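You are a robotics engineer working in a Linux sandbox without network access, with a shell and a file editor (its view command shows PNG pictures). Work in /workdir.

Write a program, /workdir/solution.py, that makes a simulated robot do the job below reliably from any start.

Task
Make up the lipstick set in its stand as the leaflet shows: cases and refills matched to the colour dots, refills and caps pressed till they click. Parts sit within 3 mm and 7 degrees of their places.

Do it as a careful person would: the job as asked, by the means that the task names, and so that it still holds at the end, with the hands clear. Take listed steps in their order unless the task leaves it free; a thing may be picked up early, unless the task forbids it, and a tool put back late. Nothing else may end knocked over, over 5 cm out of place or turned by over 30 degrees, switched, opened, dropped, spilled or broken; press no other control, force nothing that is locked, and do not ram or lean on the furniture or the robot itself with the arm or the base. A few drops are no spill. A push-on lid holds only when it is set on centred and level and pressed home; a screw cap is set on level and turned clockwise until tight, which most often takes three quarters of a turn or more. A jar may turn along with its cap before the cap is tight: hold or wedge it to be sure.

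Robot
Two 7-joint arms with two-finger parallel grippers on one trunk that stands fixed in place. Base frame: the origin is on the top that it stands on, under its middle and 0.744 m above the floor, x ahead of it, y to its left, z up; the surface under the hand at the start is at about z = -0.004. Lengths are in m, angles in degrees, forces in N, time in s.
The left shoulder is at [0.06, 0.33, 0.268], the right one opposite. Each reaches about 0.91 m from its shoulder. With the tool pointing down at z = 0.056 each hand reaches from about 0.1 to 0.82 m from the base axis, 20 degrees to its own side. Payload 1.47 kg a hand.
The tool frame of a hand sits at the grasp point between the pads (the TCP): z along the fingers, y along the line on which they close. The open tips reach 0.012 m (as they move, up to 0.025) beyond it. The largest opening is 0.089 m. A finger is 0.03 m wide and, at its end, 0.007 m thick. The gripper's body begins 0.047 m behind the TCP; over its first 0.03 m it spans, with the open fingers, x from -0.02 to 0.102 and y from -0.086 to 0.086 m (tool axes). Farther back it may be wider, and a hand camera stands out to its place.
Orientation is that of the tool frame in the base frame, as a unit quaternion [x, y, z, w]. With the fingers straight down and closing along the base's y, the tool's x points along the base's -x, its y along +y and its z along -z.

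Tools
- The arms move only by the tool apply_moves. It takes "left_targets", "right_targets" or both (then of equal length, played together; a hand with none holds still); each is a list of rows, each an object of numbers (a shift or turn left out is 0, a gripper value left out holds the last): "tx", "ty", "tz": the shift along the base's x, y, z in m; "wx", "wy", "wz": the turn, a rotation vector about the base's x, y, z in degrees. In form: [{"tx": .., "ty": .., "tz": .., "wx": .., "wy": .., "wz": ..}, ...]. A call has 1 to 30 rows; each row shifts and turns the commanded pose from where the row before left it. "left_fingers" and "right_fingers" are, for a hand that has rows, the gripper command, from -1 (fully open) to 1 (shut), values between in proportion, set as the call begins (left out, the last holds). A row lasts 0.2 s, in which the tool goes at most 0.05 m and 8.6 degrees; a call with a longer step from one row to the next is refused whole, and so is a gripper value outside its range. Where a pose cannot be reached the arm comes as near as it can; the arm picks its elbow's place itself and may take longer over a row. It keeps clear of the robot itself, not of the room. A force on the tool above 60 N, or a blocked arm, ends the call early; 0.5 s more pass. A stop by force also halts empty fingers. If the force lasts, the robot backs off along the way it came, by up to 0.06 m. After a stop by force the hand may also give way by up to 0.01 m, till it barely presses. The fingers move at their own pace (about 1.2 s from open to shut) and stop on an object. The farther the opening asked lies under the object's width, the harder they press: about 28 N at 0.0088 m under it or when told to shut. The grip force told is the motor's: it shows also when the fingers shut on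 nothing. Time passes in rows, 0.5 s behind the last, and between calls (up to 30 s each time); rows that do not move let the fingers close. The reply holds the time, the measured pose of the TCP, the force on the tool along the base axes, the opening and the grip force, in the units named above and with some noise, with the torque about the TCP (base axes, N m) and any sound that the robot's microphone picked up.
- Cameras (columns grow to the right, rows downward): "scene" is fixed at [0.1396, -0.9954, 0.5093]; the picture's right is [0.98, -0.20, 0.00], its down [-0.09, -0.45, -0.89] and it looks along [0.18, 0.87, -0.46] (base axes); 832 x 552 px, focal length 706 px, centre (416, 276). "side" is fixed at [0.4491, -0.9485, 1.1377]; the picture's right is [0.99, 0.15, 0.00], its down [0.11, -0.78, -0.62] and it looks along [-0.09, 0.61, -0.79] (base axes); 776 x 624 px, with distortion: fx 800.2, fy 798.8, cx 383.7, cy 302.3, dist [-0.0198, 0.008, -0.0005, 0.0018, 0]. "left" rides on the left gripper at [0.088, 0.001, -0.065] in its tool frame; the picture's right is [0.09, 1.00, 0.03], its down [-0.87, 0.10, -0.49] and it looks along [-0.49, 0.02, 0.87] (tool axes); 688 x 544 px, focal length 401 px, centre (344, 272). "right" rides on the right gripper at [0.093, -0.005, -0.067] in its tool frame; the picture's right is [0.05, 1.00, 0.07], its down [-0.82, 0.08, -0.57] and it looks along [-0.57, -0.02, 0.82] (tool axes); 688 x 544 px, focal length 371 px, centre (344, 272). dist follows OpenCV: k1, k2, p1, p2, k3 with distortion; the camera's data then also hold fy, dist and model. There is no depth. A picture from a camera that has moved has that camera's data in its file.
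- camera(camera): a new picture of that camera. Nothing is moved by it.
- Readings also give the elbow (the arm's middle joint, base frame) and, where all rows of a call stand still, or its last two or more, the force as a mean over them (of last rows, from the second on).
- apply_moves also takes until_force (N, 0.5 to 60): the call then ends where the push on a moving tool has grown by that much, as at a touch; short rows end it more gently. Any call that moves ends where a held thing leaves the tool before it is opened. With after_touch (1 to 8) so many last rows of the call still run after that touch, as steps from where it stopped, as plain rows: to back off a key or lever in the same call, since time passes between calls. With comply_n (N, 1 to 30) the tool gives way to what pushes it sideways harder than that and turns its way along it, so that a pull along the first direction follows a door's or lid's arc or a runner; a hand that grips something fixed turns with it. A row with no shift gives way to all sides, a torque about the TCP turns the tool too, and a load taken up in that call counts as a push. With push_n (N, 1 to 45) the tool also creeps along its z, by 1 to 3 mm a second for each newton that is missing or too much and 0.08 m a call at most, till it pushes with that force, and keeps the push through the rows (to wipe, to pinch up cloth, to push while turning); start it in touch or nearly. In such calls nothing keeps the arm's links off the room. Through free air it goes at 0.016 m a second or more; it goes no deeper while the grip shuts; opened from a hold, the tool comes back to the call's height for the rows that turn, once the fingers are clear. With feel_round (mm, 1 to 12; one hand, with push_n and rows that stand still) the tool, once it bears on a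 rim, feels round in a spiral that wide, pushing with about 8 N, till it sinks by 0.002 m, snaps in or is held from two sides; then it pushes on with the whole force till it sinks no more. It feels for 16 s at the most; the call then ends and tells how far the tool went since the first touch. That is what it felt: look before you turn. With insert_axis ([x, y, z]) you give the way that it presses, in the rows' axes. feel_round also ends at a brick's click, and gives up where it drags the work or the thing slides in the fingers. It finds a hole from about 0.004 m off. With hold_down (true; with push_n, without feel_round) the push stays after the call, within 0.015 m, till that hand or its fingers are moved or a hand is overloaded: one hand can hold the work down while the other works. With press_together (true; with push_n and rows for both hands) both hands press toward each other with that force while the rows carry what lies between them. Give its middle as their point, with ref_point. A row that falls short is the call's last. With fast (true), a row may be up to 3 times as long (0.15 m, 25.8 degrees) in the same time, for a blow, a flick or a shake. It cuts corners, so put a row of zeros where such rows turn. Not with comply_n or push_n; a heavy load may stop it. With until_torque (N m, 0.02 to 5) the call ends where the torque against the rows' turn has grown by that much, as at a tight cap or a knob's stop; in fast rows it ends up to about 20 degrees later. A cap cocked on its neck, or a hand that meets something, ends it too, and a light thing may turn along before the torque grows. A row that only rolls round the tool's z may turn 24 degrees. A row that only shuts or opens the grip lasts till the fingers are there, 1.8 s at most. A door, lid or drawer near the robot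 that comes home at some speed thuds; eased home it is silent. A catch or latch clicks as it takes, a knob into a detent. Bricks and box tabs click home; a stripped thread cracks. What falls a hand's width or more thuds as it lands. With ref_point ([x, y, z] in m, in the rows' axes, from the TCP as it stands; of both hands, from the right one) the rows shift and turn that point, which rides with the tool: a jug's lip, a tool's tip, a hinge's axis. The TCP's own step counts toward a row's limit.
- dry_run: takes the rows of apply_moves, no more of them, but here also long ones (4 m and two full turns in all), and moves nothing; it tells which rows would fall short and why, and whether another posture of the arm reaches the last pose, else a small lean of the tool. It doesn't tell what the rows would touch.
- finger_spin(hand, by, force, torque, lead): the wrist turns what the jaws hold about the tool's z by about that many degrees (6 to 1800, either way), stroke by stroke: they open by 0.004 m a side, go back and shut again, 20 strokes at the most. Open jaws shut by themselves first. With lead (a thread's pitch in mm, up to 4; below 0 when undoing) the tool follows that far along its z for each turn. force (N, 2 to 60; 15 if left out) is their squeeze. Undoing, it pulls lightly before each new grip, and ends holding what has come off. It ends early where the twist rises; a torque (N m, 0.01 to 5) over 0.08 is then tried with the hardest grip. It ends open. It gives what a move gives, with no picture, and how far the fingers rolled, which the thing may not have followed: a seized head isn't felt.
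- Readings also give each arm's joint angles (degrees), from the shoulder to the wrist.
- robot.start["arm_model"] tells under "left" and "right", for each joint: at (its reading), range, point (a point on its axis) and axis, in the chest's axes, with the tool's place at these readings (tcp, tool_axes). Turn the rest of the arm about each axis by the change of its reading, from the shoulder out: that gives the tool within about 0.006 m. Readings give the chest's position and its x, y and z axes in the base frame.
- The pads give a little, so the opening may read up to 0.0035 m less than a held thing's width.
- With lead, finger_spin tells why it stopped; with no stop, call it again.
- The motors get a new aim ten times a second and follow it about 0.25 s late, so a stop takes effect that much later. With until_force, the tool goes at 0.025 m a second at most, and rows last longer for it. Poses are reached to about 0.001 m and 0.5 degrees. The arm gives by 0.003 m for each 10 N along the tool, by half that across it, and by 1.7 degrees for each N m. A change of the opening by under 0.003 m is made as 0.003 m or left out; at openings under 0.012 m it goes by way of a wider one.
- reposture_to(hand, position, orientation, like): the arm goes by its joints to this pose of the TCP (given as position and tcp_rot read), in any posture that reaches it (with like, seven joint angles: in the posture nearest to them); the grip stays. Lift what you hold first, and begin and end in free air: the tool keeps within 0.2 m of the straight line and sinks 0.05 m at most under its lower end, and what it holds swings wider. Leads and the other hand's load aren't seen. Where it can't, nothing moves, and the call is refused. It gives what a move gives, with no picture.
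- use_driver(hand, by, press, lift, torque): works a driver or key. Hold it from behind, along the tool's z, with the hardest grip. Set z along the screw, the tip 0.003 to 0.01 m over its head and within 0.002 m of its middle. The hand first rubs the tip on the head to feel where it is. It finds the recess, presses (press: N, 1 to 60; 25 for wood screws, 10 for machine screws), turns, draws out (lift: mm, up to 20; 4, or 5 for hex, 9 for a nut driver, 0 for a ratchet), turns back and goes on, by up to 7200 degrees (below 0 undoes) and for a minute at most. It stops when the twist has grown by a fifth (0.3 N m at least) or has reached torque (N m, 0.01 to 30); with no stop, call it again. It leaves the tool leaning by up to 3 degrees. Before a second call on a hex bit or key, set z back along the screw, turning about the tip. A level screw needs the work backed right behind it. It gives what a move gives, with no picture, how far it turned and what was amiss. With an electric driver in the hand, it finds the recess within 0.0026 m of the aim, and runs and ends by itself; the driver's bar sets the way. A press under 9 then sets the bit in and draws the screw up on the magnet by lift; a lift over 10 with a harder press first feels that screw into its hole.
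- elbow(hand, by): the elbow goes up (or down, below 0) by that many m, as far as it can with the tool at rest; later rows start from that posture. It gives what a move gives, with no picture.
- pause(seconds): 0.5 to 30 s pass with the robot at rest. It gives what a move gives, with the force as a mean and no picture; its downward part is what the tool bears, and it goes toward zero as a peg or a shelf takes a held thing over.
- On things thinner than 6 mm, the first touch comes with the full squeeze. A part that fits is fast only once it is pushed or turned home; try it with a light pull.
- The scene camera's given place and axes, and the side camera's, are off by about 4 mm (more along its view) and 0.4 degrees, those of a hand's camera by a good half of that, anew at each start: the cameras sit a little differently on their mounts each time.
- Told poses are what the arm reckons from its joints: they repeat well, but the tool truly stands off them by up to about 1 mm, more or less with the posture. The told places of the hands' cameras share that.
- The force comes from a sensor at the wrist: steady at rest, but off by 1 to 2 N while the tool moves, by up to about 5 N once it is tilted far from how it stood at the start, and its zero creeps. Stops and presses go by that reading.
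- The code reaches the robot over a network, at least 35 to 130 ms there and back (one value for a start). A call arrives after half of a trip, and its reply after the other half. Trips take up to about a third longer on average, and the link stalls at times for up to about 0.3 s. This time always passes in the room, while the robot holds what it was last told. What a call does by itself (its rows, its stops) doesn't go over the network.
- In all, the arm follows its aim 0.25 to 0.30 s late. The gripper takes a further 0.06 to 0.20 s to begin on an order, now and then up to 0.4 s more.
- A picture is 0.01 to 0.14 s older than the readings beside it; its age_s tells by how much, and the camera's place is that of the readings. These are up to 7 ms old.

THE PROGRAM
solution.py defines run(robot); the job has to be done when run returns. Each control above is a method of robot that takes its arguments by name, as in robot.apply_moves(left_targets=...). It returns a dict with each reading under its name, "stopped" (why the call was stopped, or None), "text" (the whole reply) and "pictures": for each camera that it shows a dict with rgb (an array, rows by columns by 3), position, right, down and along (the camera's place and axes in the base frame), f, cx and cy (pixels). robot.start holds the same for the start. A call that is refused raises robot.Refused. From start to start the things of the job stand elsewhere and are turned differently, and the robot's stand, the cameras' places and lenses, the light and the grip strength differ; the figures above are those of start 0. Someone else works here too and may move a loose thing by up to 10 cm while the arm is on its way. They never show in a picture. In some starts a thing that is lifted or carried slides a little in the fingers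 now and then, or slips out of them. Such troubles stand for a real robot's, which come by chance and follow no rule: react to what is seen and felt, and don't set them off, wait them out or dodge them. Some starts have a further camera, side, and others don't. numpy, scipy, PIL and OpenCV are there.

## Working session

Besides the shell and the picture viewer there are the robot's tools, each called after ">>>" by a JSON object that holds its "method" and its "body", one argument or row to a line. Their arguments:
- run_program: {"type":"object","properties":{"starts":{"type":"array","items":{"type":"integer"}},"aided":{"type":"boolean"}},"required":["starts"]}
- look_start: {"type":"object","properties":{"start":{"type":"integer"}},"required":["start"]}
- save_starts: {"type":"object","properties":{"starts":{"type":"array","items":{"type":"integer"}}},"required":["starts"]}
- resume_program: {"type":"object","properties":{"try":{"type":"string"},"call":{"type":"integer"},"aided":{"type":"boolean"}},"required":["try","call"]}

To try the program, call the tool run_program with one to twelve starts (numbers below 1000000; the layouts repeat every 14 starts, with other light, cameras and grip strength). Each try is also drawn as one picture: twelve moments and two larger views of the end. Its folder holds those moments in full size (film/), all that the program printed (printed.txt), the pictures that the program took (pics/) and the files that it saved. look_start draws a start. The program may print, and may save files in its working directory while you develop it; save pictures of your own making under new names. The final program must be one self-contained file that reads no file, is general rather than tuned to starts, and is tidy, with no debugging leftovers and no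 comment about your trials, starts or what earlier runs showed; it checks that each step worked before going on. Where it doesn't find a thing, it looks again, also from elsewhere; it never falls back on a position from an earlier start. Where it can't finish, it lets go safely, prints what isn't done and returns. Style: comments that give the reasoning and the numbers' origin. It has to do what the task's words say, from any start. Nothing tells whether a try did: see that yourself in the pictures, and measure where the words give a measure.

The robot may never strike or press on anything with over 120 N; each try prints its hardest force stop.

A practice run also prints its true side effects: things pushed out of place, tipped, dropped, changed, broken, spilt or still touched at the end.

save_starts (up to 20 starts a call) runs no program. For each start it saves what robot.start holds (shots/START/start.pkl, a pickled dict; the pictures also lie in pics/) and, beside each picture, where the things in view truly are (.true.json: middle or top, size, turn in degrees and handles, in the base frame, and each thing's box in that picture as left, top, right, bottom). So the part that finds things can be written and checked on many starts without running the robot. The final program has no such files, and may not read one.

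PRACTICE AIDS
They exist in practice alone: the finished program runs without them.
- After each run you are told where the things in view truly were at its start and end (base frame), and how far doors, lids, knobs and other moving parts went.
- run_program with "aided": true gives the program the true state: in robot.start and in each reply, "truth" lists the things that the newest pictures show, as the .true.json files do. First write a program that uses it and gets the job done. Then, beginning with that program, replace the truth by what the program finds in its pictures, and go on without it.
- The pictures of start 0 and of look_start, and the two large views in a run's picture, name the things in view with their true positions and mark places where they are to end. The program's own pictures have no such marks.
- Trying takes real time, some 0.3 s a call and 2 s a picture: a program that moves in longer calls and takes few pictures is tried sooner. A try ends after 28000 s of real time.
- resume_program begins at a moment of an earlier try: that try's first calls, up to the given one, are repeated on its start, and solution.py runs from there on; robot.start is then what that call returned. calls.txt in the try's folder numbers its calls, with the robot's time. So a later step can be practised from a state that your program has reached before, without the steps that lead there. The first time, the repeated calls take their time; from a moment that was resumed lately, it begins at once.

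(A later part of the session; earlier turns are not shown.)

View /workdir/v/a.png

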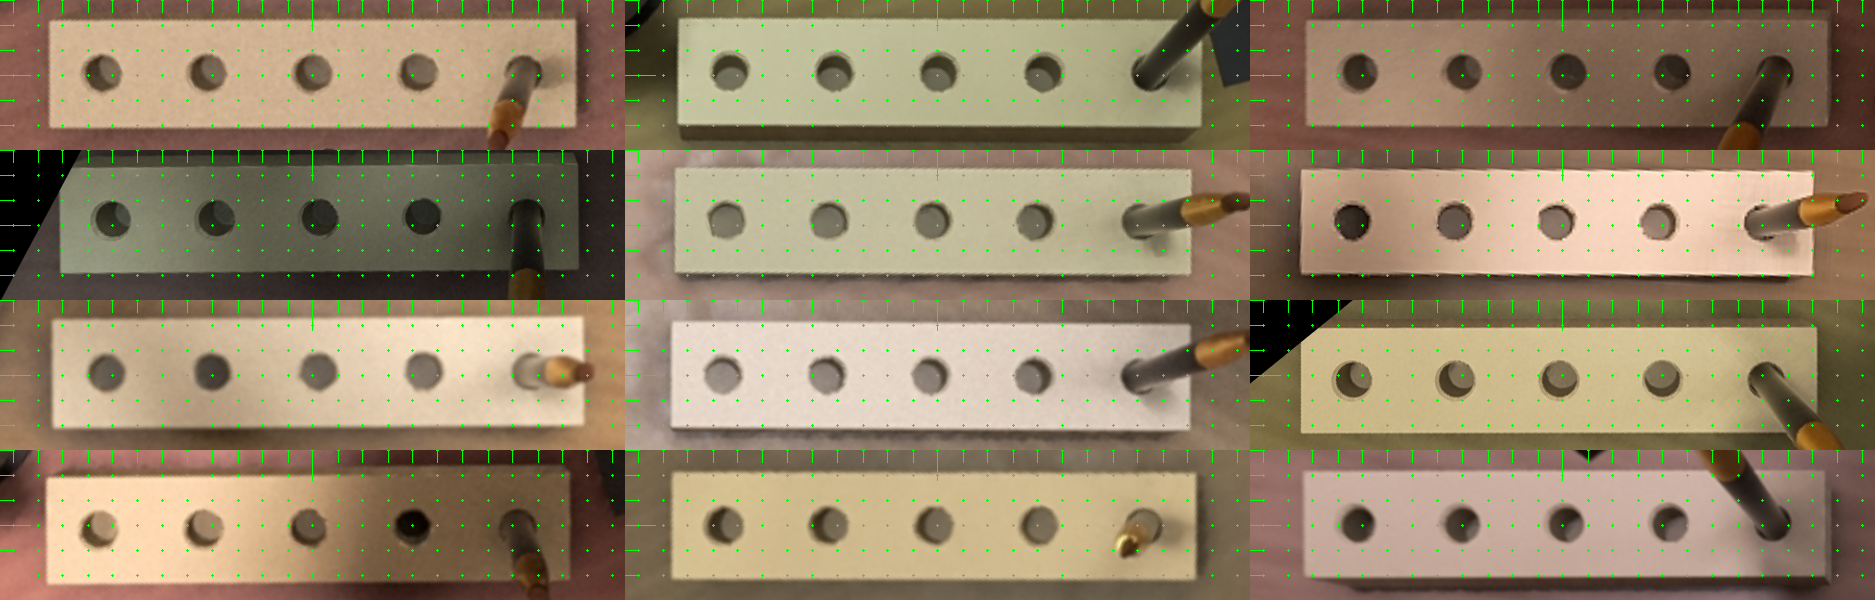

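```bash
cd /workdir && ls && cat src/a_geometry.py src/b_things.py
```

```text
base0.py
base1.py
build.py
dev_collect.py
dev_log.py
dev_probe.py
dev_truth.py
ed.py
gt.py
hull.py
kin0.py
lg.py
lib.py
mont.py
pics
plan.py
runs
sh.py
shots
show.py
solution.py
src
start0
stats.pkl
t_feas.py
t_jump.py
t_plot.py
t_room.py
t_stats.py
tables.pkl
ut.py
v
z.py
"""Make up the lipstick set in the leaflet's order: cases, refills, caps, brush.

The hand cameras find everything. A part that stands upright is taken from above and
put straight in. A part that lies is taken from above by its foot and passed to the
other hand, which grips its head along the axis: so every insertion is a straight push
down. All lengths are in m, angles in radians unless a name says otherwise.
"""
import itertools
from collections import Counter
from dataclasses import dataclass, field, replace

import cv2
import numpy as np
from scipy import ndimage
from scipy.optimize import linear_sum_assignment
from scipy.spatial.distance import cdist
from scipy.spatial.transform import Rotation

# --------------------------------------------------------------------------- geometry

X, Y, Z = np.eye(3)
DEG = np.pi / 180
TOOL_DOWN = np.diag([-1., 1., -1.])
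HANDS = ('left', 'right')
OTHER = {'left': 'right', 'right': 'left'}
NO_SPHERES = np.zeros((0, 4))
RANDOM = np.random.default_rng(0)


class Setback(Exception):
    """A step did not work out; the caller looks again and tries another way."""


def unit(v):
    return v / np.maximum(np.linalg.norm(v, axis=-1, keepdims=True), 1e-12)


def length(v):
    return np.linalg.norm(v, axis=-1)


def turn(axis, angle):
    """Rotation matrices about coordinate axis 0, 1 or 2."""
    angle = np.asarray(angle, float)
    i, j = (axis + 1) % 3, (axis + 2) % 3
    R = np.zeros(angle.shape + (3, 3))
    R[..., axis, axis] = 1
    R[..., i, i] = R[..., j, j] = np.cos(angle)
    R[..., j, i] = np.sin(angle)
    R[..., i, j] = -R[..., j, i]
    return R


def heading(angle):
    return turn(2, angle)[..., 0]


def grid(*ranges):
    """Every combination of the given values, one to a row."""
    return np.stack(np.meshgrid(*ranges, indexing='ij'), -1).reshape(-1, len(ranges))


def frame(z, y):
    """The orientation with this z axis and with its y axis as near to y as can be."""
    x = unit(np.cross(y, z))
    return np.stack([x, np.cross(unit(z), x), unit(z) + 0 * x], -1)


def rotation_between(R_from, R_to):
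    return Rotation.from_matrix(R_to @ R_from.T).as_rotvec()


def beads(start, end, radius):
    """Spheres (x, y, z, radius) strung closely enough to stand for a capsule."""
    count = int(np.ceil(length(np.subtract(end, start)) / (1.1 * radius))) + 1
    return np.c_[np.linspace(start, end, count), np.full(count, radius)]


def with_radii(centres, radii):
    return np.concatenate([centres, np.broadcast_to(radii[:, None], centres.shape[:-1] + (1,))], -1)


def placed(spheres, p, R):
    """Spheres given in a frame, for one or many poses p, R of that frame."""
    return with_radii(spheres[:, :3] @ np.swapaxes(R, -1, -2) + p[..., None, :], spheres[:, 3])


def gaps_to(spheres, others):
    """Each sphere's gap to the nearest of the others."""
    gaps = (cdist(spheres.reshape(-1, 4)[:, :3], others[:, :3]) - others[:, 3]).min(1, initial=9)
    return gaps.reshape(spheres.shape[:-1]) - spheres[..., 3]


# --------------------------------------------------------------------------- the robot

# The right arm with all joints at zero, from its shoulder; this is robot.start's
# arm_model turned back to zero. Its axes are z and y in turn. The left arm is its
# mirror image and reads the same angles.
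SHOULDER = np.array([0.06, -0.33, 0.268])
JOINT_POINTS = np.array([[0, 0, 0], [0, 0, 0], [0, 0, .293], [.0525, 0, .293],
                         [-.025, 0, .6355], [-.025, 0, .6355], [-.101, 0, .7325]])
TCP_AT_ZERO = np.array([-.101, 0, .8823])
TOOL_AT_ZERO = np.diag([-1., -1., 1.])
JOINT_RANGE = DEG * np.array([[-175, 175], [-116, 118], [-175, 175], [-3, 181],
                              [-175, 175], [-95, 178], [-175, 175]])
MIRROR = {'right': np.array([1., 1., 1.]), 'left': np.array([1., -1., 1.])}
FULL_OPENING = 0.089
PAD_HALF_WIDTH = 0.016

# Capsules (link, from, to, radius) that follow the arm's outline in the fixed cameras.
ARM_CAPSULES = [
    (0, (0, 0, -.25), (0, 0, -.1), .050), (0, (0, 0, -.05), (0, 0, 0), .052),
    (1, (0, -.015, 0), (0, .075, 0), .052),
    (2, (0, .08, .03), (0, .08, .125), .045), (2, (0, .04, .125), (0, .04, .125), .048),
    (2, (0, 0, .125), (0, 0, .22), .048),
    (3, (.026, .01, .257), (.026, .01, .257), .048),
    (3, (.0525, .02, .293), (.0525, -.065, .293), .048),
    (4, (.027, -.075, .325), (-.025, -.075, .39), .040),
    (4, (-.025, -.04, .39), (-.025, -.04, .39), .045),
    (4, (-.025, 0, .395), (-.025, 0, .49), .045),
    (5, (-.025, -.04, .53), (-.025, -.04, .53), .033),
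    (5, (-.025, -.07, .565), (-.025, -.07, .6), .033),
    (5, (-.025, -.055, .6355), (-.025, .01, .6355), .043),
    (6, (-.063, 0, .6355), (-.063, 0, .6355), .043),
    (6, (-.101, 0, .63), (-.101, 0, .72), .043)]
ARM_SPHERES = np.vstack([beads(a, b, r) for _, a, b, r in ARM_CAPSULES])
ARM_LINKS = np.concatenate([[k] * len(beads(a, b, r)) for k, a, b, r in ARM_CAPSULES])
# The camera mast between the arms, and the plugs behind the arms' feet.
MAST_SPHERES = np.vstack([
    beads((0, 0, 0), (0, 0, .04), .054), beads((-.1, 0, .105), (.05, 0, .105), .028),
    beads((-.02, 0, .13), (-.155, 0, .65), .03), beads((-.155, 0, .7), (-.13, 0, .81), .06),
    [(-.01, .33, .04, .035), (-.01, -.33, .04, .035)]])
# dry_run tells that the robot keeps 16 mm from its links, and out of a zone at their feet.
LINK_GUARD = .016
FOOT_GUARDS = np.vstack([beads((.081, y, .055), (.072, y, .1), .066) for y in (.33, -.33)])


def link_frames(q):
    """Rotation and shift of each link of the right arm, for postures q (..., 7)."""
    R = np.broadcast_to(np.eye(3), q.shape[:-1] + (3, 3))
    t = np.broadcast_to(SHOULDER, q.shape[:-1] + (3,))
    frames = [(R, t)]
    for i, point in enumerate(JOINT_POINTS):
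        turned = R @ turn(2 - i % 2, q[..., i])
        R, t = turned, t + (R - turned) @ point
        frames.append((R, t))
    return frames


def link_spheres(hand, q, guard=0.):
    centres = np.concatenate([ARM_SPHERES[ARM_LINKS == k, :3] @ np.swapaxes(R, -1, -2) + t[..., None, :]
                              for k, (R, t) in enumerate(link_frames(q))], -2)
    return with_radii(centres * MIRROR[hand], ARM_SPHERES[:, 3] + guard)


def tool_pose(hand, q):
    R, t = link_frames(q)[7]
    m = MIRROR[hand]
    return (R @ TCP_AT_ZERO + t) * m, R @ TOOL_AT_ZERO * np.outer(m, m)


def jacobian(hand, q):
    """Shift (rows 0-2) and turn (rows 3-5) of the tool for each joint's turn."""
    frames = link_frames(q)
    tcp = frames[7][0] @ TCP_AT_ZERO + frames[7][1]
    axes = np.array([R[:, 2 - i % 2] for i, (R, _) in enumerate(frames[:7])])
    points = np.array([R @ p + t for p, (R, t) in zip(JOINT_POINTS, frames)])
    m = MIRROR[hand]
    return np.c_[np.cross(axes, tcp - points) * m, axes * m * m[1]].T


def joint_room(q):
    """How far the joint nearest to its stop can still turn."""
    return np.minimum(q - JOINT_RANGE[:, 0], JOINT_RANGE[:, 1] - q).min(-1)


def postures(hand, p, R):
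    """All postures that put the tool at p, R, with the last joint taken in 5 degree steps.

    That joint fixes the wrist's centre, whose distance from the shoulder fixes the
    elbow's bend; the other angles follow in two times two ways.
    """
    m = MIRROR[hand]
    q7 = np.arange(-165, 166, 5) * DEG
    R6 = (R * np.outer(m, m)) @ TOOL_AT_ZERO @ turn(2, -q7)
    wrist = p * m - SHOULDER + R6 @ (JOINT_POINTS[5] - TCP_AT_ZERO)
    upper, fore = JOINT_POINTS[3], JOINT_POINTS[4] - JOINT_POINTS[3]
    a, b = length(upper), length(fore)
    found = []
    with np.errstate(invalid='ignore'):
        q4 = np.arccos(upper @ fore / (a * b)) + np.arccos(
            (length(wrist) ** 2 - a * a - b * b) / (2 * a * b))
        s4 = (-turn(1, -q4) @ upper - fore).T       # the shoulder as link 4 sees it
        s6 = -np.einsum('nji,nj->in', R6, wrist)    # and as link 6 does
        for flip, side in itertools.product((1, -1), repeat=2):
            q6 = flip * np.arccos(s4[2] / np.hypot(s6[0], s6[2])) - np.arctan2(s6[0], s6[2])
            q5 = np.arctan2(0, s4[0]) - np.arctan2(s6[1], np.cos(q6) * s6[0] + np.sin(q6) * s6[2])
            R3 = R6 @ turn(1, -q6) @ turn(2, -q5) @ turn(1, -q4)
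            found.append(np.c_[np.arctan2(side * R3[:, 1, 2], side * R3[:, 0, 2]),
                               side * np.arccos(R3[:, 2, 2]),
                               np.arctan2(side * R3[:, 2, 1], -side * R3[:, 2, 0]), q4, q5, q6, q7])
        middle = JOINT_RANGE.mean(1)
        q = (np.vstack(found) - middle + np.pi) % (2 * np.pi) - np.pi + middle
        return q[joint_room(q) > 3 * DEG]


def follow_line(hand, q, p, R):
    """Postures along a straight tool move, with the least joint motion as the robot does it.

    Gives None where the line cannot be followed.
    """
    p0, R0 = tool_pose(hand, q)
    swing = rotation_between(R0, R)
    path = [q]
    for t in np.linspace(0, 1, int(max(length(p - p0) / .008, length(swing) / .06)) + 2)[1:]:
        for _ in range(2):
            at, facing = tool_pose(hand, q)
            error = np.r_[p0 + t * (p - p0) - at,
                          rotation_between(facing, Rotation.from_rotvec(t * swing).as_matrix() @ R0)]
            J = jacobian(hand, q)
            q = q + J.T @ np.linalg.solve(J @ J.T + 1e-5 * np.eye(6), error)
        if joint_room(q) < DEG or length(error) > .003 or np.abs(q - path[-1]).max() > .2:
            return None
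        path.append(q)


def tip_reach(opening):
    """How far the fingertips stand past the TCP; they swing on links 55 mm long."""
    return np.sqrt(.055 ** 2 - (opening / 2 - .008) ** 2) - .030


def pad_corners(opening):
    """The pad on the tool's +y side; it is 32 mm wide, 39 mm long and 6.5 mm thick."""
    return grid((-PAD_HALF_WIDTH, PAD_HALF_WIDTH), (0, .0065), (-.039, 0)) + [0, opening / 2, tip_reach(opening)]


def hand_spheres(opening):
    """The gripper in its tool frame, as measured with the other hand's camera."""
    tip, y = tip_reach(opening), opening / 2
    finger = np.array(
        [(x, y + .0033, tip - .0033, .0033) for x in np.linspace(-.0127, .0127, 5)]      # pad
        + [(x, y + .0033, tip - z, .0033) for x in (-.0127, .0127) for z in (.011, .019, .027, .035)]
        + [(0, y + .007, tip - z, .007) for z in (.015, .025, .035)]                     # its rib
        + [(x, y + .011, tip - .048, .010) for x in (-.007, .007)]                       # knuckle
        + [(0, .5 * y + .016, -.038, .013), (0, y + .028, tip - .058, .010),             # links
           (0, .8 * y + .043, tip - .071, .013)])
    body = ([(x, s, -.066, .021) for x in (-.007, .014) for s in (-.033, 0, .033)]
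            + [(.002, -.018, -.095, .035), (.002, .018, -.095, .035), (0, 0, -.13, .045),
               (-.04, 0, -.093, .023), (-.04, 0, -.112, .023),                           # box
               (.052, 0, -.111, .013), (.073, 0, -.095, .013), (.097, 0, -.078, .026)])  # camera
    return np.vstack([finger, finger * [1, -1, 1, 1], body])




# --------------------------------------------------------------------------- the things

# Sizes were measured in the hand cameras' pictures and hold for a stand 0.22 m long.
# All things of the set scale with the stand, whose length is measured at every start.

@dataclass(frozen=True)
class Kind:
    name: str
    zones: tuple    # (upper end, radius, surface) of each cylinder, from the foot up
    seat: float     # height of the foot over the stand's top when the part is home
    mouth: float    # height there of the rim that it has to pass
    hold: float     # height over the foot at which the fingertips end when it is put in


CASE = Kind('case', ((.0255, .0100, 'colour'), (.028, .0100, 'gold'), (.040, .0082, 'gold')),
            seat=-.0154, mouth=0, hold=.021)
REFILL = Kind('refill', ((.0214, .0064, 'gold'), (.0296, .0064, 'colour'), (.0337, .0064, 'gold'),
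                         (.046, .0054, 'colour')), seat=.0060, mouth=.0246, hold=.025)
CAP = Kind('cap', ((.005, .0109, 'gold'), (.0452, .0109, 'clear')), seat=.0130, mouth=.0246, hold=.024)
BRUSH = Kind('brush', ((.051, .0056, 'black'), (.076, .0047, 'gold'), (.0915, .003, 'brown')),
             seat=-.0154, mouth=0, hold=.040)
KINDS = (CASE, REFILL, CAP, BRUSH)      # in the leaflet's order

STAND_SIZE = np.array([.220, .0665, .025])
SOCKETS = np.array([(x, .0079, .025) for x in (-.0842, -.0411, .002, .0451, .0882)])
DOTS = SOCKETS[:4] - .0278 * Y
HOLDER_SIZE = np.array([.210, .043, .015])
EASEL_SIZE = np.array([.185, .403, .255])
# The table stands in a corner, with a wall just behind its far and its left edge.
TABLE_SIZE = np.array([.825, 1.255, 0])
WALL_GAP = .01
# The plate under each arm, level with the base frame, and the arm's flange on it.
FOOT_PLATE = np.array([.170, .128, .02])
FLANGES = np.vstack([np.c_[(SHOULDER * [1, 1, 0] + .053 * heading(np.arange(24) * 15 * DEG)) * m,
                           np.full(24, .010)] for m in MIRROR.values()])


@dataclass(eq=False)
class Part:
    """A case, refill, cap or brush; the axis points from the foot to the head."""
    kind: Kind
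    foot: np.ndarray
    axis: np.ndarray
    scale: float
    socket: int = None      # the one whose dot has its colour

    @property
    def height(self):
        return self.kind.zones[-1][0] * self.scale

    @property
    def width(self):
        return 2 * self.kind.zones[0][1] * self.scale

    @property
    def middle(self):
        return self.at(self.height / 2)

    def at(self, height):
        return self.foot + height * self.axis

    def moved(self, p, R):
        return replace(self, foot=R @ self.foot + p, axis=R @ self.axis)

    def seen_from(self, p, R):
        return self.moved(-R.T @ p, R.T)

    def spheres(self):
        return beads(self.at(self.width / 3), self.at(self.height - self.width / 3), .53 * self.width)


@dataclass
class Block:
    """A box that stands level: the middle of its underside, its turn and its size."""
    foot: np.ndarray
    yaw: float
    size: np.ndarray

    def to_world(self, local):
        return self.foot + np.asarray(local) @ turn(2, self.yaw).T

    def to_local(self, points):
        return (points - self.foot) @ turn(2, self.yaw)

    def corners(self, margin=0.):
        return self.to_world(grid((-.5, .5), (-.5, .5), (0, 1)) * (self.size + [2 * margin, 2 * margin, 0]))

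    def inset(self, points):
        """How far points lie inside the outline seen from above."""
        return (self.size[:2] / 2 - np.abs(self.to_local(points)[..., :2])).min(-1)

    def distance(self, points):
        over = np.abs(self.to_local(points) - Z * self.size[2] / 2) - self.size / 2
        return length(np.maximum(over, 0)) + np.minimum(over.max(-1), 0)


class Stand(Block):
    @property
    def scale(self):
        return self.size[0] / STAND_SIZE[0]

    def over_socket(self, socket, height=0.):
        return self.to_world((SOCKETS[socket] + height * Z) * self.scale)

    def home(self, kind, socket):
        return Part(kind, self.over_socket(socket, kind.seat), Z, self.scale, socket)


class Easel(Block):
    """The leaflet: a board that leans from the near lower edge to the far upper one."""

    def corners(self, margin=0.):
        wedge = np.array([(x, y, z) for x, z in ((-.5, 0), (.5, 0), (.5, 1), (.4, 1)) for y in (-.5, .5)])
        return self.to_world(wedge * (self.size + [2 * margin, 2 * margin, margin]))

    def distance(self, points):
        board = unit(np.array([-self.size[2], 0, self.size[0]]))
        return np.maximum(super().distance(points), (self.to_local(points) - Z * self.size[2] / 2) @ board)


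@dataclass
class Room:
    """All that is known of the surroundings."""
    table: Block = None
    easel: Easel = None
    stand: Stand = None
    holder: Block = None
    loose: list = field(default_factory=list)
    seated: list = field(default_factory=list)      # (kind, socket)

    @property
    def level(self):
        return self.table.foot[2]

    def blocks(self):
        plates = [Block(SHOULDER * m * [1, 1, 0] - [.007, 0, FOOT_PLATE[2] + .001], 0, FOOT_PLATE)
                  for m in MIRROR.values()]
        return plates + [block for block in (self.stand, self.holder) if block]

    def parts(self):
        return self.loose + [self.stand.home(*place) for place in self.seated]
```

```bash
cd /workdir && cat src/c_plan.py src/d_arm.py
```

```text
# --------------------------------------------------------------------------- planning

# About how far a turn of each joint by one radian moves the arm.
LEVERS = np.array([.5, .5, .35, .35, .2, .25, .08])
# The gaps to the table, walls, leaflet, things and the rest of the robot are kept apart,
# for the tool and for the links; last comes the arm's gap to itself. DOUBT is how wrong
# each may be (the links add the play of the elbow); ROOMY is wanted on top in transit.
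DOUBT = np.array([.0005, .010, .004, .001, .002, .01, .015, .012, .01, .002, LINK_GUARD])
ROOMY = np.array([.070, .040, .030, .025, .030, .06, .030, .030, .03, .030, .012])


def plain(hand, q):
    """Whether a posture is fit to pause in: tool low and downward, wrist bent and well out.

    reposture_to only takes a posture near the one asked. With a straight wrist, or with
    the upper arm leaning far back, the nearest that it finds may be quite another.
    """
    p, R = tool_pose(hand, q)
    wrist = p - .2 * R[..., 2] - SHOULDER * MIRROR[hand]
    return ((p[..., 2] < .5) & (p[..., 0] > 0) & (R[..., 2, 2] < 0) & (length(wrist[..., :2]) > .15)
            & (np.abs(q[..., 5]) > 15 * DEG) & (q[..., 1] > -52 * DEG))


@dataclass
class Way:
    """Straight tool moves from pose to pose, with the postures that they pass through."""
    cost: float
    poses: list
    postures: np.ndarray


class Space:
    """Where one arm can go with its fingers at one opening."""

    def __init__(self, room, hand, opening, avoid=NO_SPHERES, load=None, without=()):
        self.room, self.hand = room, hand
        self.tool = np.vstack([hand_spheres(opening), load.spheres() if load else NO_SPHERES])
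        self.parts = np.vstack([FLANGES] + [part.spheres() for part in room.parts() if not any(
            length((part.foot - point)[:2]) < .004 for point in without)])
        other_foot = link_spheres(OTHER[hand], np.zeros(7), LINK_GUARD)[ARM_LINKS == 0]
        self.robot = np.vstack([MAST_SPHERES, FOOT_GUARDS, other_foot, avoid])

    def _gaps_of(self, spheres):
        room, centres = self.room, spheres[..., :3]
        local = room.table.to_local(centres)
        table, walls, easel, blocks = np.array([
            local[..., 2], (room.table.size / 2 - local)[..., :2].min(-1) + WALL_GAP,
            room.easel.distance(centres),
            np.min([block.distance(centres) for block in room.blocks()], 0)]) - spheres[..., 3]
        return np.stack([table, walls, easel, np.minimum(blocks, gaps_to(spheres, self.parts)),
                         gaps_to(spheres, self.robot)], -1).min(-2)

    def tool_gaps(self, p, R):
        return self._gaps_of(placed(self.tool, p, R)) - DOUBT[:5]

    def gaps(self, q):
        """The eleven gaps for each of the postures q; all are positive where it is free."""
        tool, links = placed(self.tool, *tool_pose(self.hand, q)), link_spheres(self.hand, q)
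        own = np.min([(length(a[:, :, None, :3] - b[:, None, :, :3]) - a[:, :, None, 3] - b[:, None, :, 3]).min((1, 2))
                      for a, b in ((tool[:, self.tool[:, 3] > .005], links[:, ARM_LINKS < 6]),
                                   (links[:, ARM_LINKS > 4], links[:, ARM_LINKS < 3]))], 0)
        return np.c_[self._gaps_of(tool), self._gaps_of(links[:, ARM_LINKS > 0]), own] - DOUBT

    def ways(self, q_now, options):
        """The ways to run through one of the options (cost, poses), roughly the best first."""
        ranked = []
        for cost, poses in options:
            points = np.vstack([np.linspace(a[0], b[0], 7) for a, b in zip(poses, poses[1:] + poses[-1:])])
            gaps = self.tool_gaps(points, poses[-1][1]).min(0)
            if gaps.min() > 0:
                # A gap that shrinks to nothing weighs as much as a metre of travel.
                cost += np.exp(-gaps[1:] / [.015, .008, .003, .008]).sum()
                q = postures(self.hand, *poses[-1])
                # Stops, a straight elbow or wrist, leaning back and twisting make moves unsure.
                poor = (np.exp(-joint_room(q) / (8 * DEG)) + np.exp((35 * DEG - q[:, 3]) / (10 * DEG))
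                        + np.exp(-np.abs(q[:, 5]) / (15 * DEG)) + 2 * np.maximum(-50 * DEG - q[:, 1], 0)
                        + .08 * q[:, 2] ** 2 + .04 * q[:, 4] ** 2)
                ranked += [(c, poses, posture) for c, posture in
                           zip(cost + poor + .4 * length((q - q_now) * LEVERS), q)]
        ranked.sort(key=lambda entry: entry[0])
        tries = Counter()
        for first in range(0, len(ranked), 250):
            batch = ranked[first:first + 250]
            gaps = self.gaps(np.array([entry[2] for entry in batch]))[:, 5:]
            costs = np.array([entry[0] for entry in batch]) + np.exp(-np.maximum(gaps, 0) / .015).sum(1)
            for i in np.argsort(costs):
                _, poses, q = batch[i]
                if gaps[i].min() > 0 and tries[id(poses)] < 6:
                    tries[id(poses)] += 1
                    path = self.follow(q, poses[-2::-1])
                    if path is not None:
                        yield Way(costs[i], poses, path[::-1])

    def follow(self, q, poses):
        """The postures on straight moves from q through the poses, or None if they aren't free."""
        path = q[None]
        for pose in poses:
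            line = follow_line(self.hand, path[-1], *pose)
            if line is None or self.gaps(line[1:]).min() < 0:
                return None
            path = np.vstack([path, line])
        return path

    def route(self, start, goal):
        """Postures to pass on straight joint moves; two random trees grow till they meet."""
        ends = np.array([start, goal])
        end_gaps = self.gaps(ends)
        if end_gaps[1].min() < 0:
            raise Setback(f'something is in the way of the {self.hand} arm')

        def free(a, b):
            q = np.linspace(a, b, int(np.abs(b - a) @ LEVERS / .02) + 2)
            # Where an end is tight, the gap only has to widen with the distance from it.
            away = np.maximum(length((q - ends[:, None]) * LEVERS) - .04, 0)[..., None]
            need = np.minimum(share * ROOMY, (np.minimum(end_gaps * .7, end_gaps - .001)[:, None]
                                              + .25 * share * away).min(0))
            return all((self.gaps(q[i::4]) >= need[i::4]).all() for i in range(min(4, len(q))))

        for share, draws in ((1, 150), (.5, 400), (.2, 1000)):
            path = [start, goal] if free(start, goal) else None
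            trees = [[[start]], [[goal]]]
            for draw in range(draws):
                if path:
                    break
                aim = np.clip(start + RANDOM.random() * (goal - start) + RANDOM.normal(size=7)
                              * RANDOM.uniform(.1, .4 + min(draw / 60, 1.5)), *(JOINT_RANGE + [.08, -.08]).T)
                mine, theirs = trees[draw % 2], trees[1 - draw % 2]
                branch = min(mine, key=lambda b: length((b[-1] - aim) * LEVERS))
                q = branch[-1] + (aim - branch[-1]) * min(1, .25 / length((aim - branch[-1]) * LEVERS))
                if plain(self.hand, q) and free(branch[-1], q):
                    mine.append(branch + [q])
                    facing = min(theirs, key=lambda b: length((b[-1] - q) * LEVERS))
                    if free(q, facing[-1]):
                        path = (mine[-1] + facing[::-1])[::-1 if draw % 2 else 1]
            if path:
                short, i = [], 0
                while i < len(path) - 1:
                    i = next(j for j in range(len(path) - 1, i, -1) if j == i + 1 or free(path[i], path[j]))
                    short.append(path[i])
                return short
        raise Setback(f'no free route for the {self.hand} arm')


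# --------------------------------------------------------------------------- the arms

class Slipped(Setback):
    """The fingers no longer hold their part."""


class Arm:
    """One arm: its readings and its moves. Both arms share one dict of readings."""

    def __init__(self, robot, hand, readings, room):
        self.robot, self.hand, self.readings, self.room = robot, hand, readings, room
        self.other = None
        self.load = None                    # the part in the fingers, in the tool frame
        shot = readings['pictures'][hand]   # the camera's pose and its error, in the tool frame too
        self.camera_place = (shot['position'] - self.p) @ self.R
        self.camera_axes = np.array([shot['right'], shot['down'], shot['along']]) @ self.R
        self.camera_error = np.zeros(3)

    def _reading(self, name):
        return np.asarray(self.readings[f'{self.hand}_{name}'], float)

    q = property(lambda self: self._reading('joint angles') * DEG)
    p = property(lambda self: self._reading('position'))
    R = property(lambda self: Rotation.from_quat(self._reading('tcp_rot')).as_matrix())
    force = property(lambda self: self._reading('contact_force'))
    opening = property(lambda self: float(self._reading('grip_width')))
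    carried = property(lambda self: self.load.moved(self.p, self.R))

    def spheres(self, q=None, guard=LINK_GUARD):
        """The arm as it stands, or all that it fills in the given postures."""
        tool = np.vstack([hand_spheres(self.opening), self.load.spheres() if self.load else NO_SPHERES])
        pose = (self.p, self.R) if q is None else tool_pose(self.hand, q)
        return np.concatenate([link_spheres(self.hand, self.q if q is None else q, guard),
                               placed(tool, *pose)], -2).reshape(-1, 4)

    def call(self, control, **arguments):
        """Run a control of the robot and tell whether it was stopped on the way."""
        try:
            self.readings.update(getattr(self.robot, control)(**arguments))
        except self.robot.Refused as refusal:
            raise Setback(f'{control} was refused: {refusal}') from refusal
        for arm in (self, self.other):
            if arm.load and arm.opening < .4 * arm.load.width:
                lost, arm.load = arm.carried, None
                raise Slipped(f'the {lost.kind.name} slipped out of the {arm.hand} hand', lost)
        return bool(self.readings['stopped'])

    def rows(self, shift, swing=(0, 0, 0), step=.025):
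        """Equal rows for a straight move; a call takes 30, each of 8.6 degrees at most."""
        count = int(np.clip(np.ceil(max(length(shift) / step, length(swing) / (6 * DEG))), 1, 27))
        row = np.r_[shift, np.divide(swing, DEG)] / count
        return [dict(zip(('tx', 'ty', 'tz', 'wx', 'wy', 'wz'), row.tolist()))] * count

    def play(self, rows, **options):
        return self.call('apply_moves', **{f'{self.hand}_targets': rows}, **options)

    def shift(self, shift, swing=(0, 0, 0), step=.025, **options):
        return self.play(self.rows(shift, swing, step), **options)

    def move(self, p, R, step=.025, **options):
        return self.shift(p - self.p, rotation_between(self.R, R), step, **options)

    def can_move(self, p, R):
        reply = self.robot.dry_run(**{f'{self.hand}_targets': self.rows(p - self.p, rotation_between(self.R, R))})
        return 'fall short' not in reply['text']

    def set_opening(self, opening):
        command = float(np.clip(1 - 2 * opening / FULL_OPENING, -1, 1))
        self.play([{}, {}], **{f'{self.hand}_fingers': command})

    def travel(self, goal):
        """Go to a posture by a free route, in legs short enough for the robot to take as given."""
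        for _ in range(4):
            space = Space(self.room, self.hand, self.opening, self.other.spheres(), self.load)
            legs = space.route(self.q, goal)
            while legs:
                line = np.linspace(self.q, legs[0], 9)
                points = tool_pose(self.hand, line)[0]
                # reposture_to lets the tool stray by 0.2 m and sink by 0.05 m; half is used.
                if (length(points - np.linspace(points[0], points[-1], 9)).max() > .1
                        or points[[0, -1], 2].min() - points[:, 2].min() > .025):
                    legs.insert(0, line[4])
                    continue
                q = legs.pop(0)
                p, R = tool_pose(self.hand, q)
                if self.call('reposture_to', hand=self.hand, position=p.tolist(), like=(q / DEG).tolist(),
                             orientation=Rotation.from_matrix(R).as_quat().tolist()):
                    raise Setback(f'the {self.hand} arm was stopped: {self.readings["stopped"]}')
                if length(link_spheres(self.hand, q) - link_spheres(self.hand, self.q)).max() > .04:
                    break
            else:
                return
        raise Setback(f'the {self.hand} arm does not take the posture asked')

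    def give_way(self, spheres, gap=.025):
        """Draw back, by the least move, till the arm is well clear of these spheres."""
        if gaps_to(self.spheres()[(ARM_LINKS < 2).sum():], spheres).min() > gap:
            return
        space = Space(self.room, self.hand, self.opening, self.other.spheres(), self.load)
        q = self.q + RANDOM.normal(size=(6000, 7)) * RANDOM.uniform(.1, 1, (6000, 1)) * [1, .7, .4, .7, .4, .5, .3]
        q = q[(joint_room(q) > 5 * DEG) & plain(self.hand, q) & (tool_pose(self.hand, q)[0][:, 2] > .15)]
        q = q[np.argsort(length((q - self.q) * LEVERS) + .1 * q[:, 2] ** 2)]
        for share in (1, .5, .1):
            for batch in np.array_split(q, 20):
                batch = batch[(space.gaps(batch) > share * ROOMY).all(1)]
                for posture in batch:
                    if gaps_to(self.spheres(posture)[(ARM_LINKS < 2).sum():], spheres).min() > share * (3 * gap + LINK_GUARD) - LINK_GUARD:
                        return self.travel(posture)

    def enter(self, ways, keep_free=NO_SPHERES):
        """Go to the beginning of the first of these ways that the robot can take, and give that way."""
        failed, trouble = [], Setback(f'no free pose for the {self.hand} arm')
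        for way in ways:
            if any(length((way.postures[0] - q) * LEVERS) < .15 for q in failed):
                continue
            try:
                self.other.give_way(np.vstack([keep_free, self.spheres(np.vstack([
                    .3 * self.q + .7 * way.postures[0], way.postures[[0, -1]]]))]))
                if gaps_to(self.spheres(way.postures, guard=0), self.other.spheres()).min() < 0:
                    raise Setback(f'the {self.other.hand} arm cannot make room')
                self.travel(way.postures[0])
                if len(way.poses) == 1 or self.can_move(*way.poses[-1]):
                    return way
            except Slipped:
                raise
            except Setback as setback:
                trouble = setback
            failed.append(way.postures[0])
            if len(failed) == 4:
                break
        raise trouble
```

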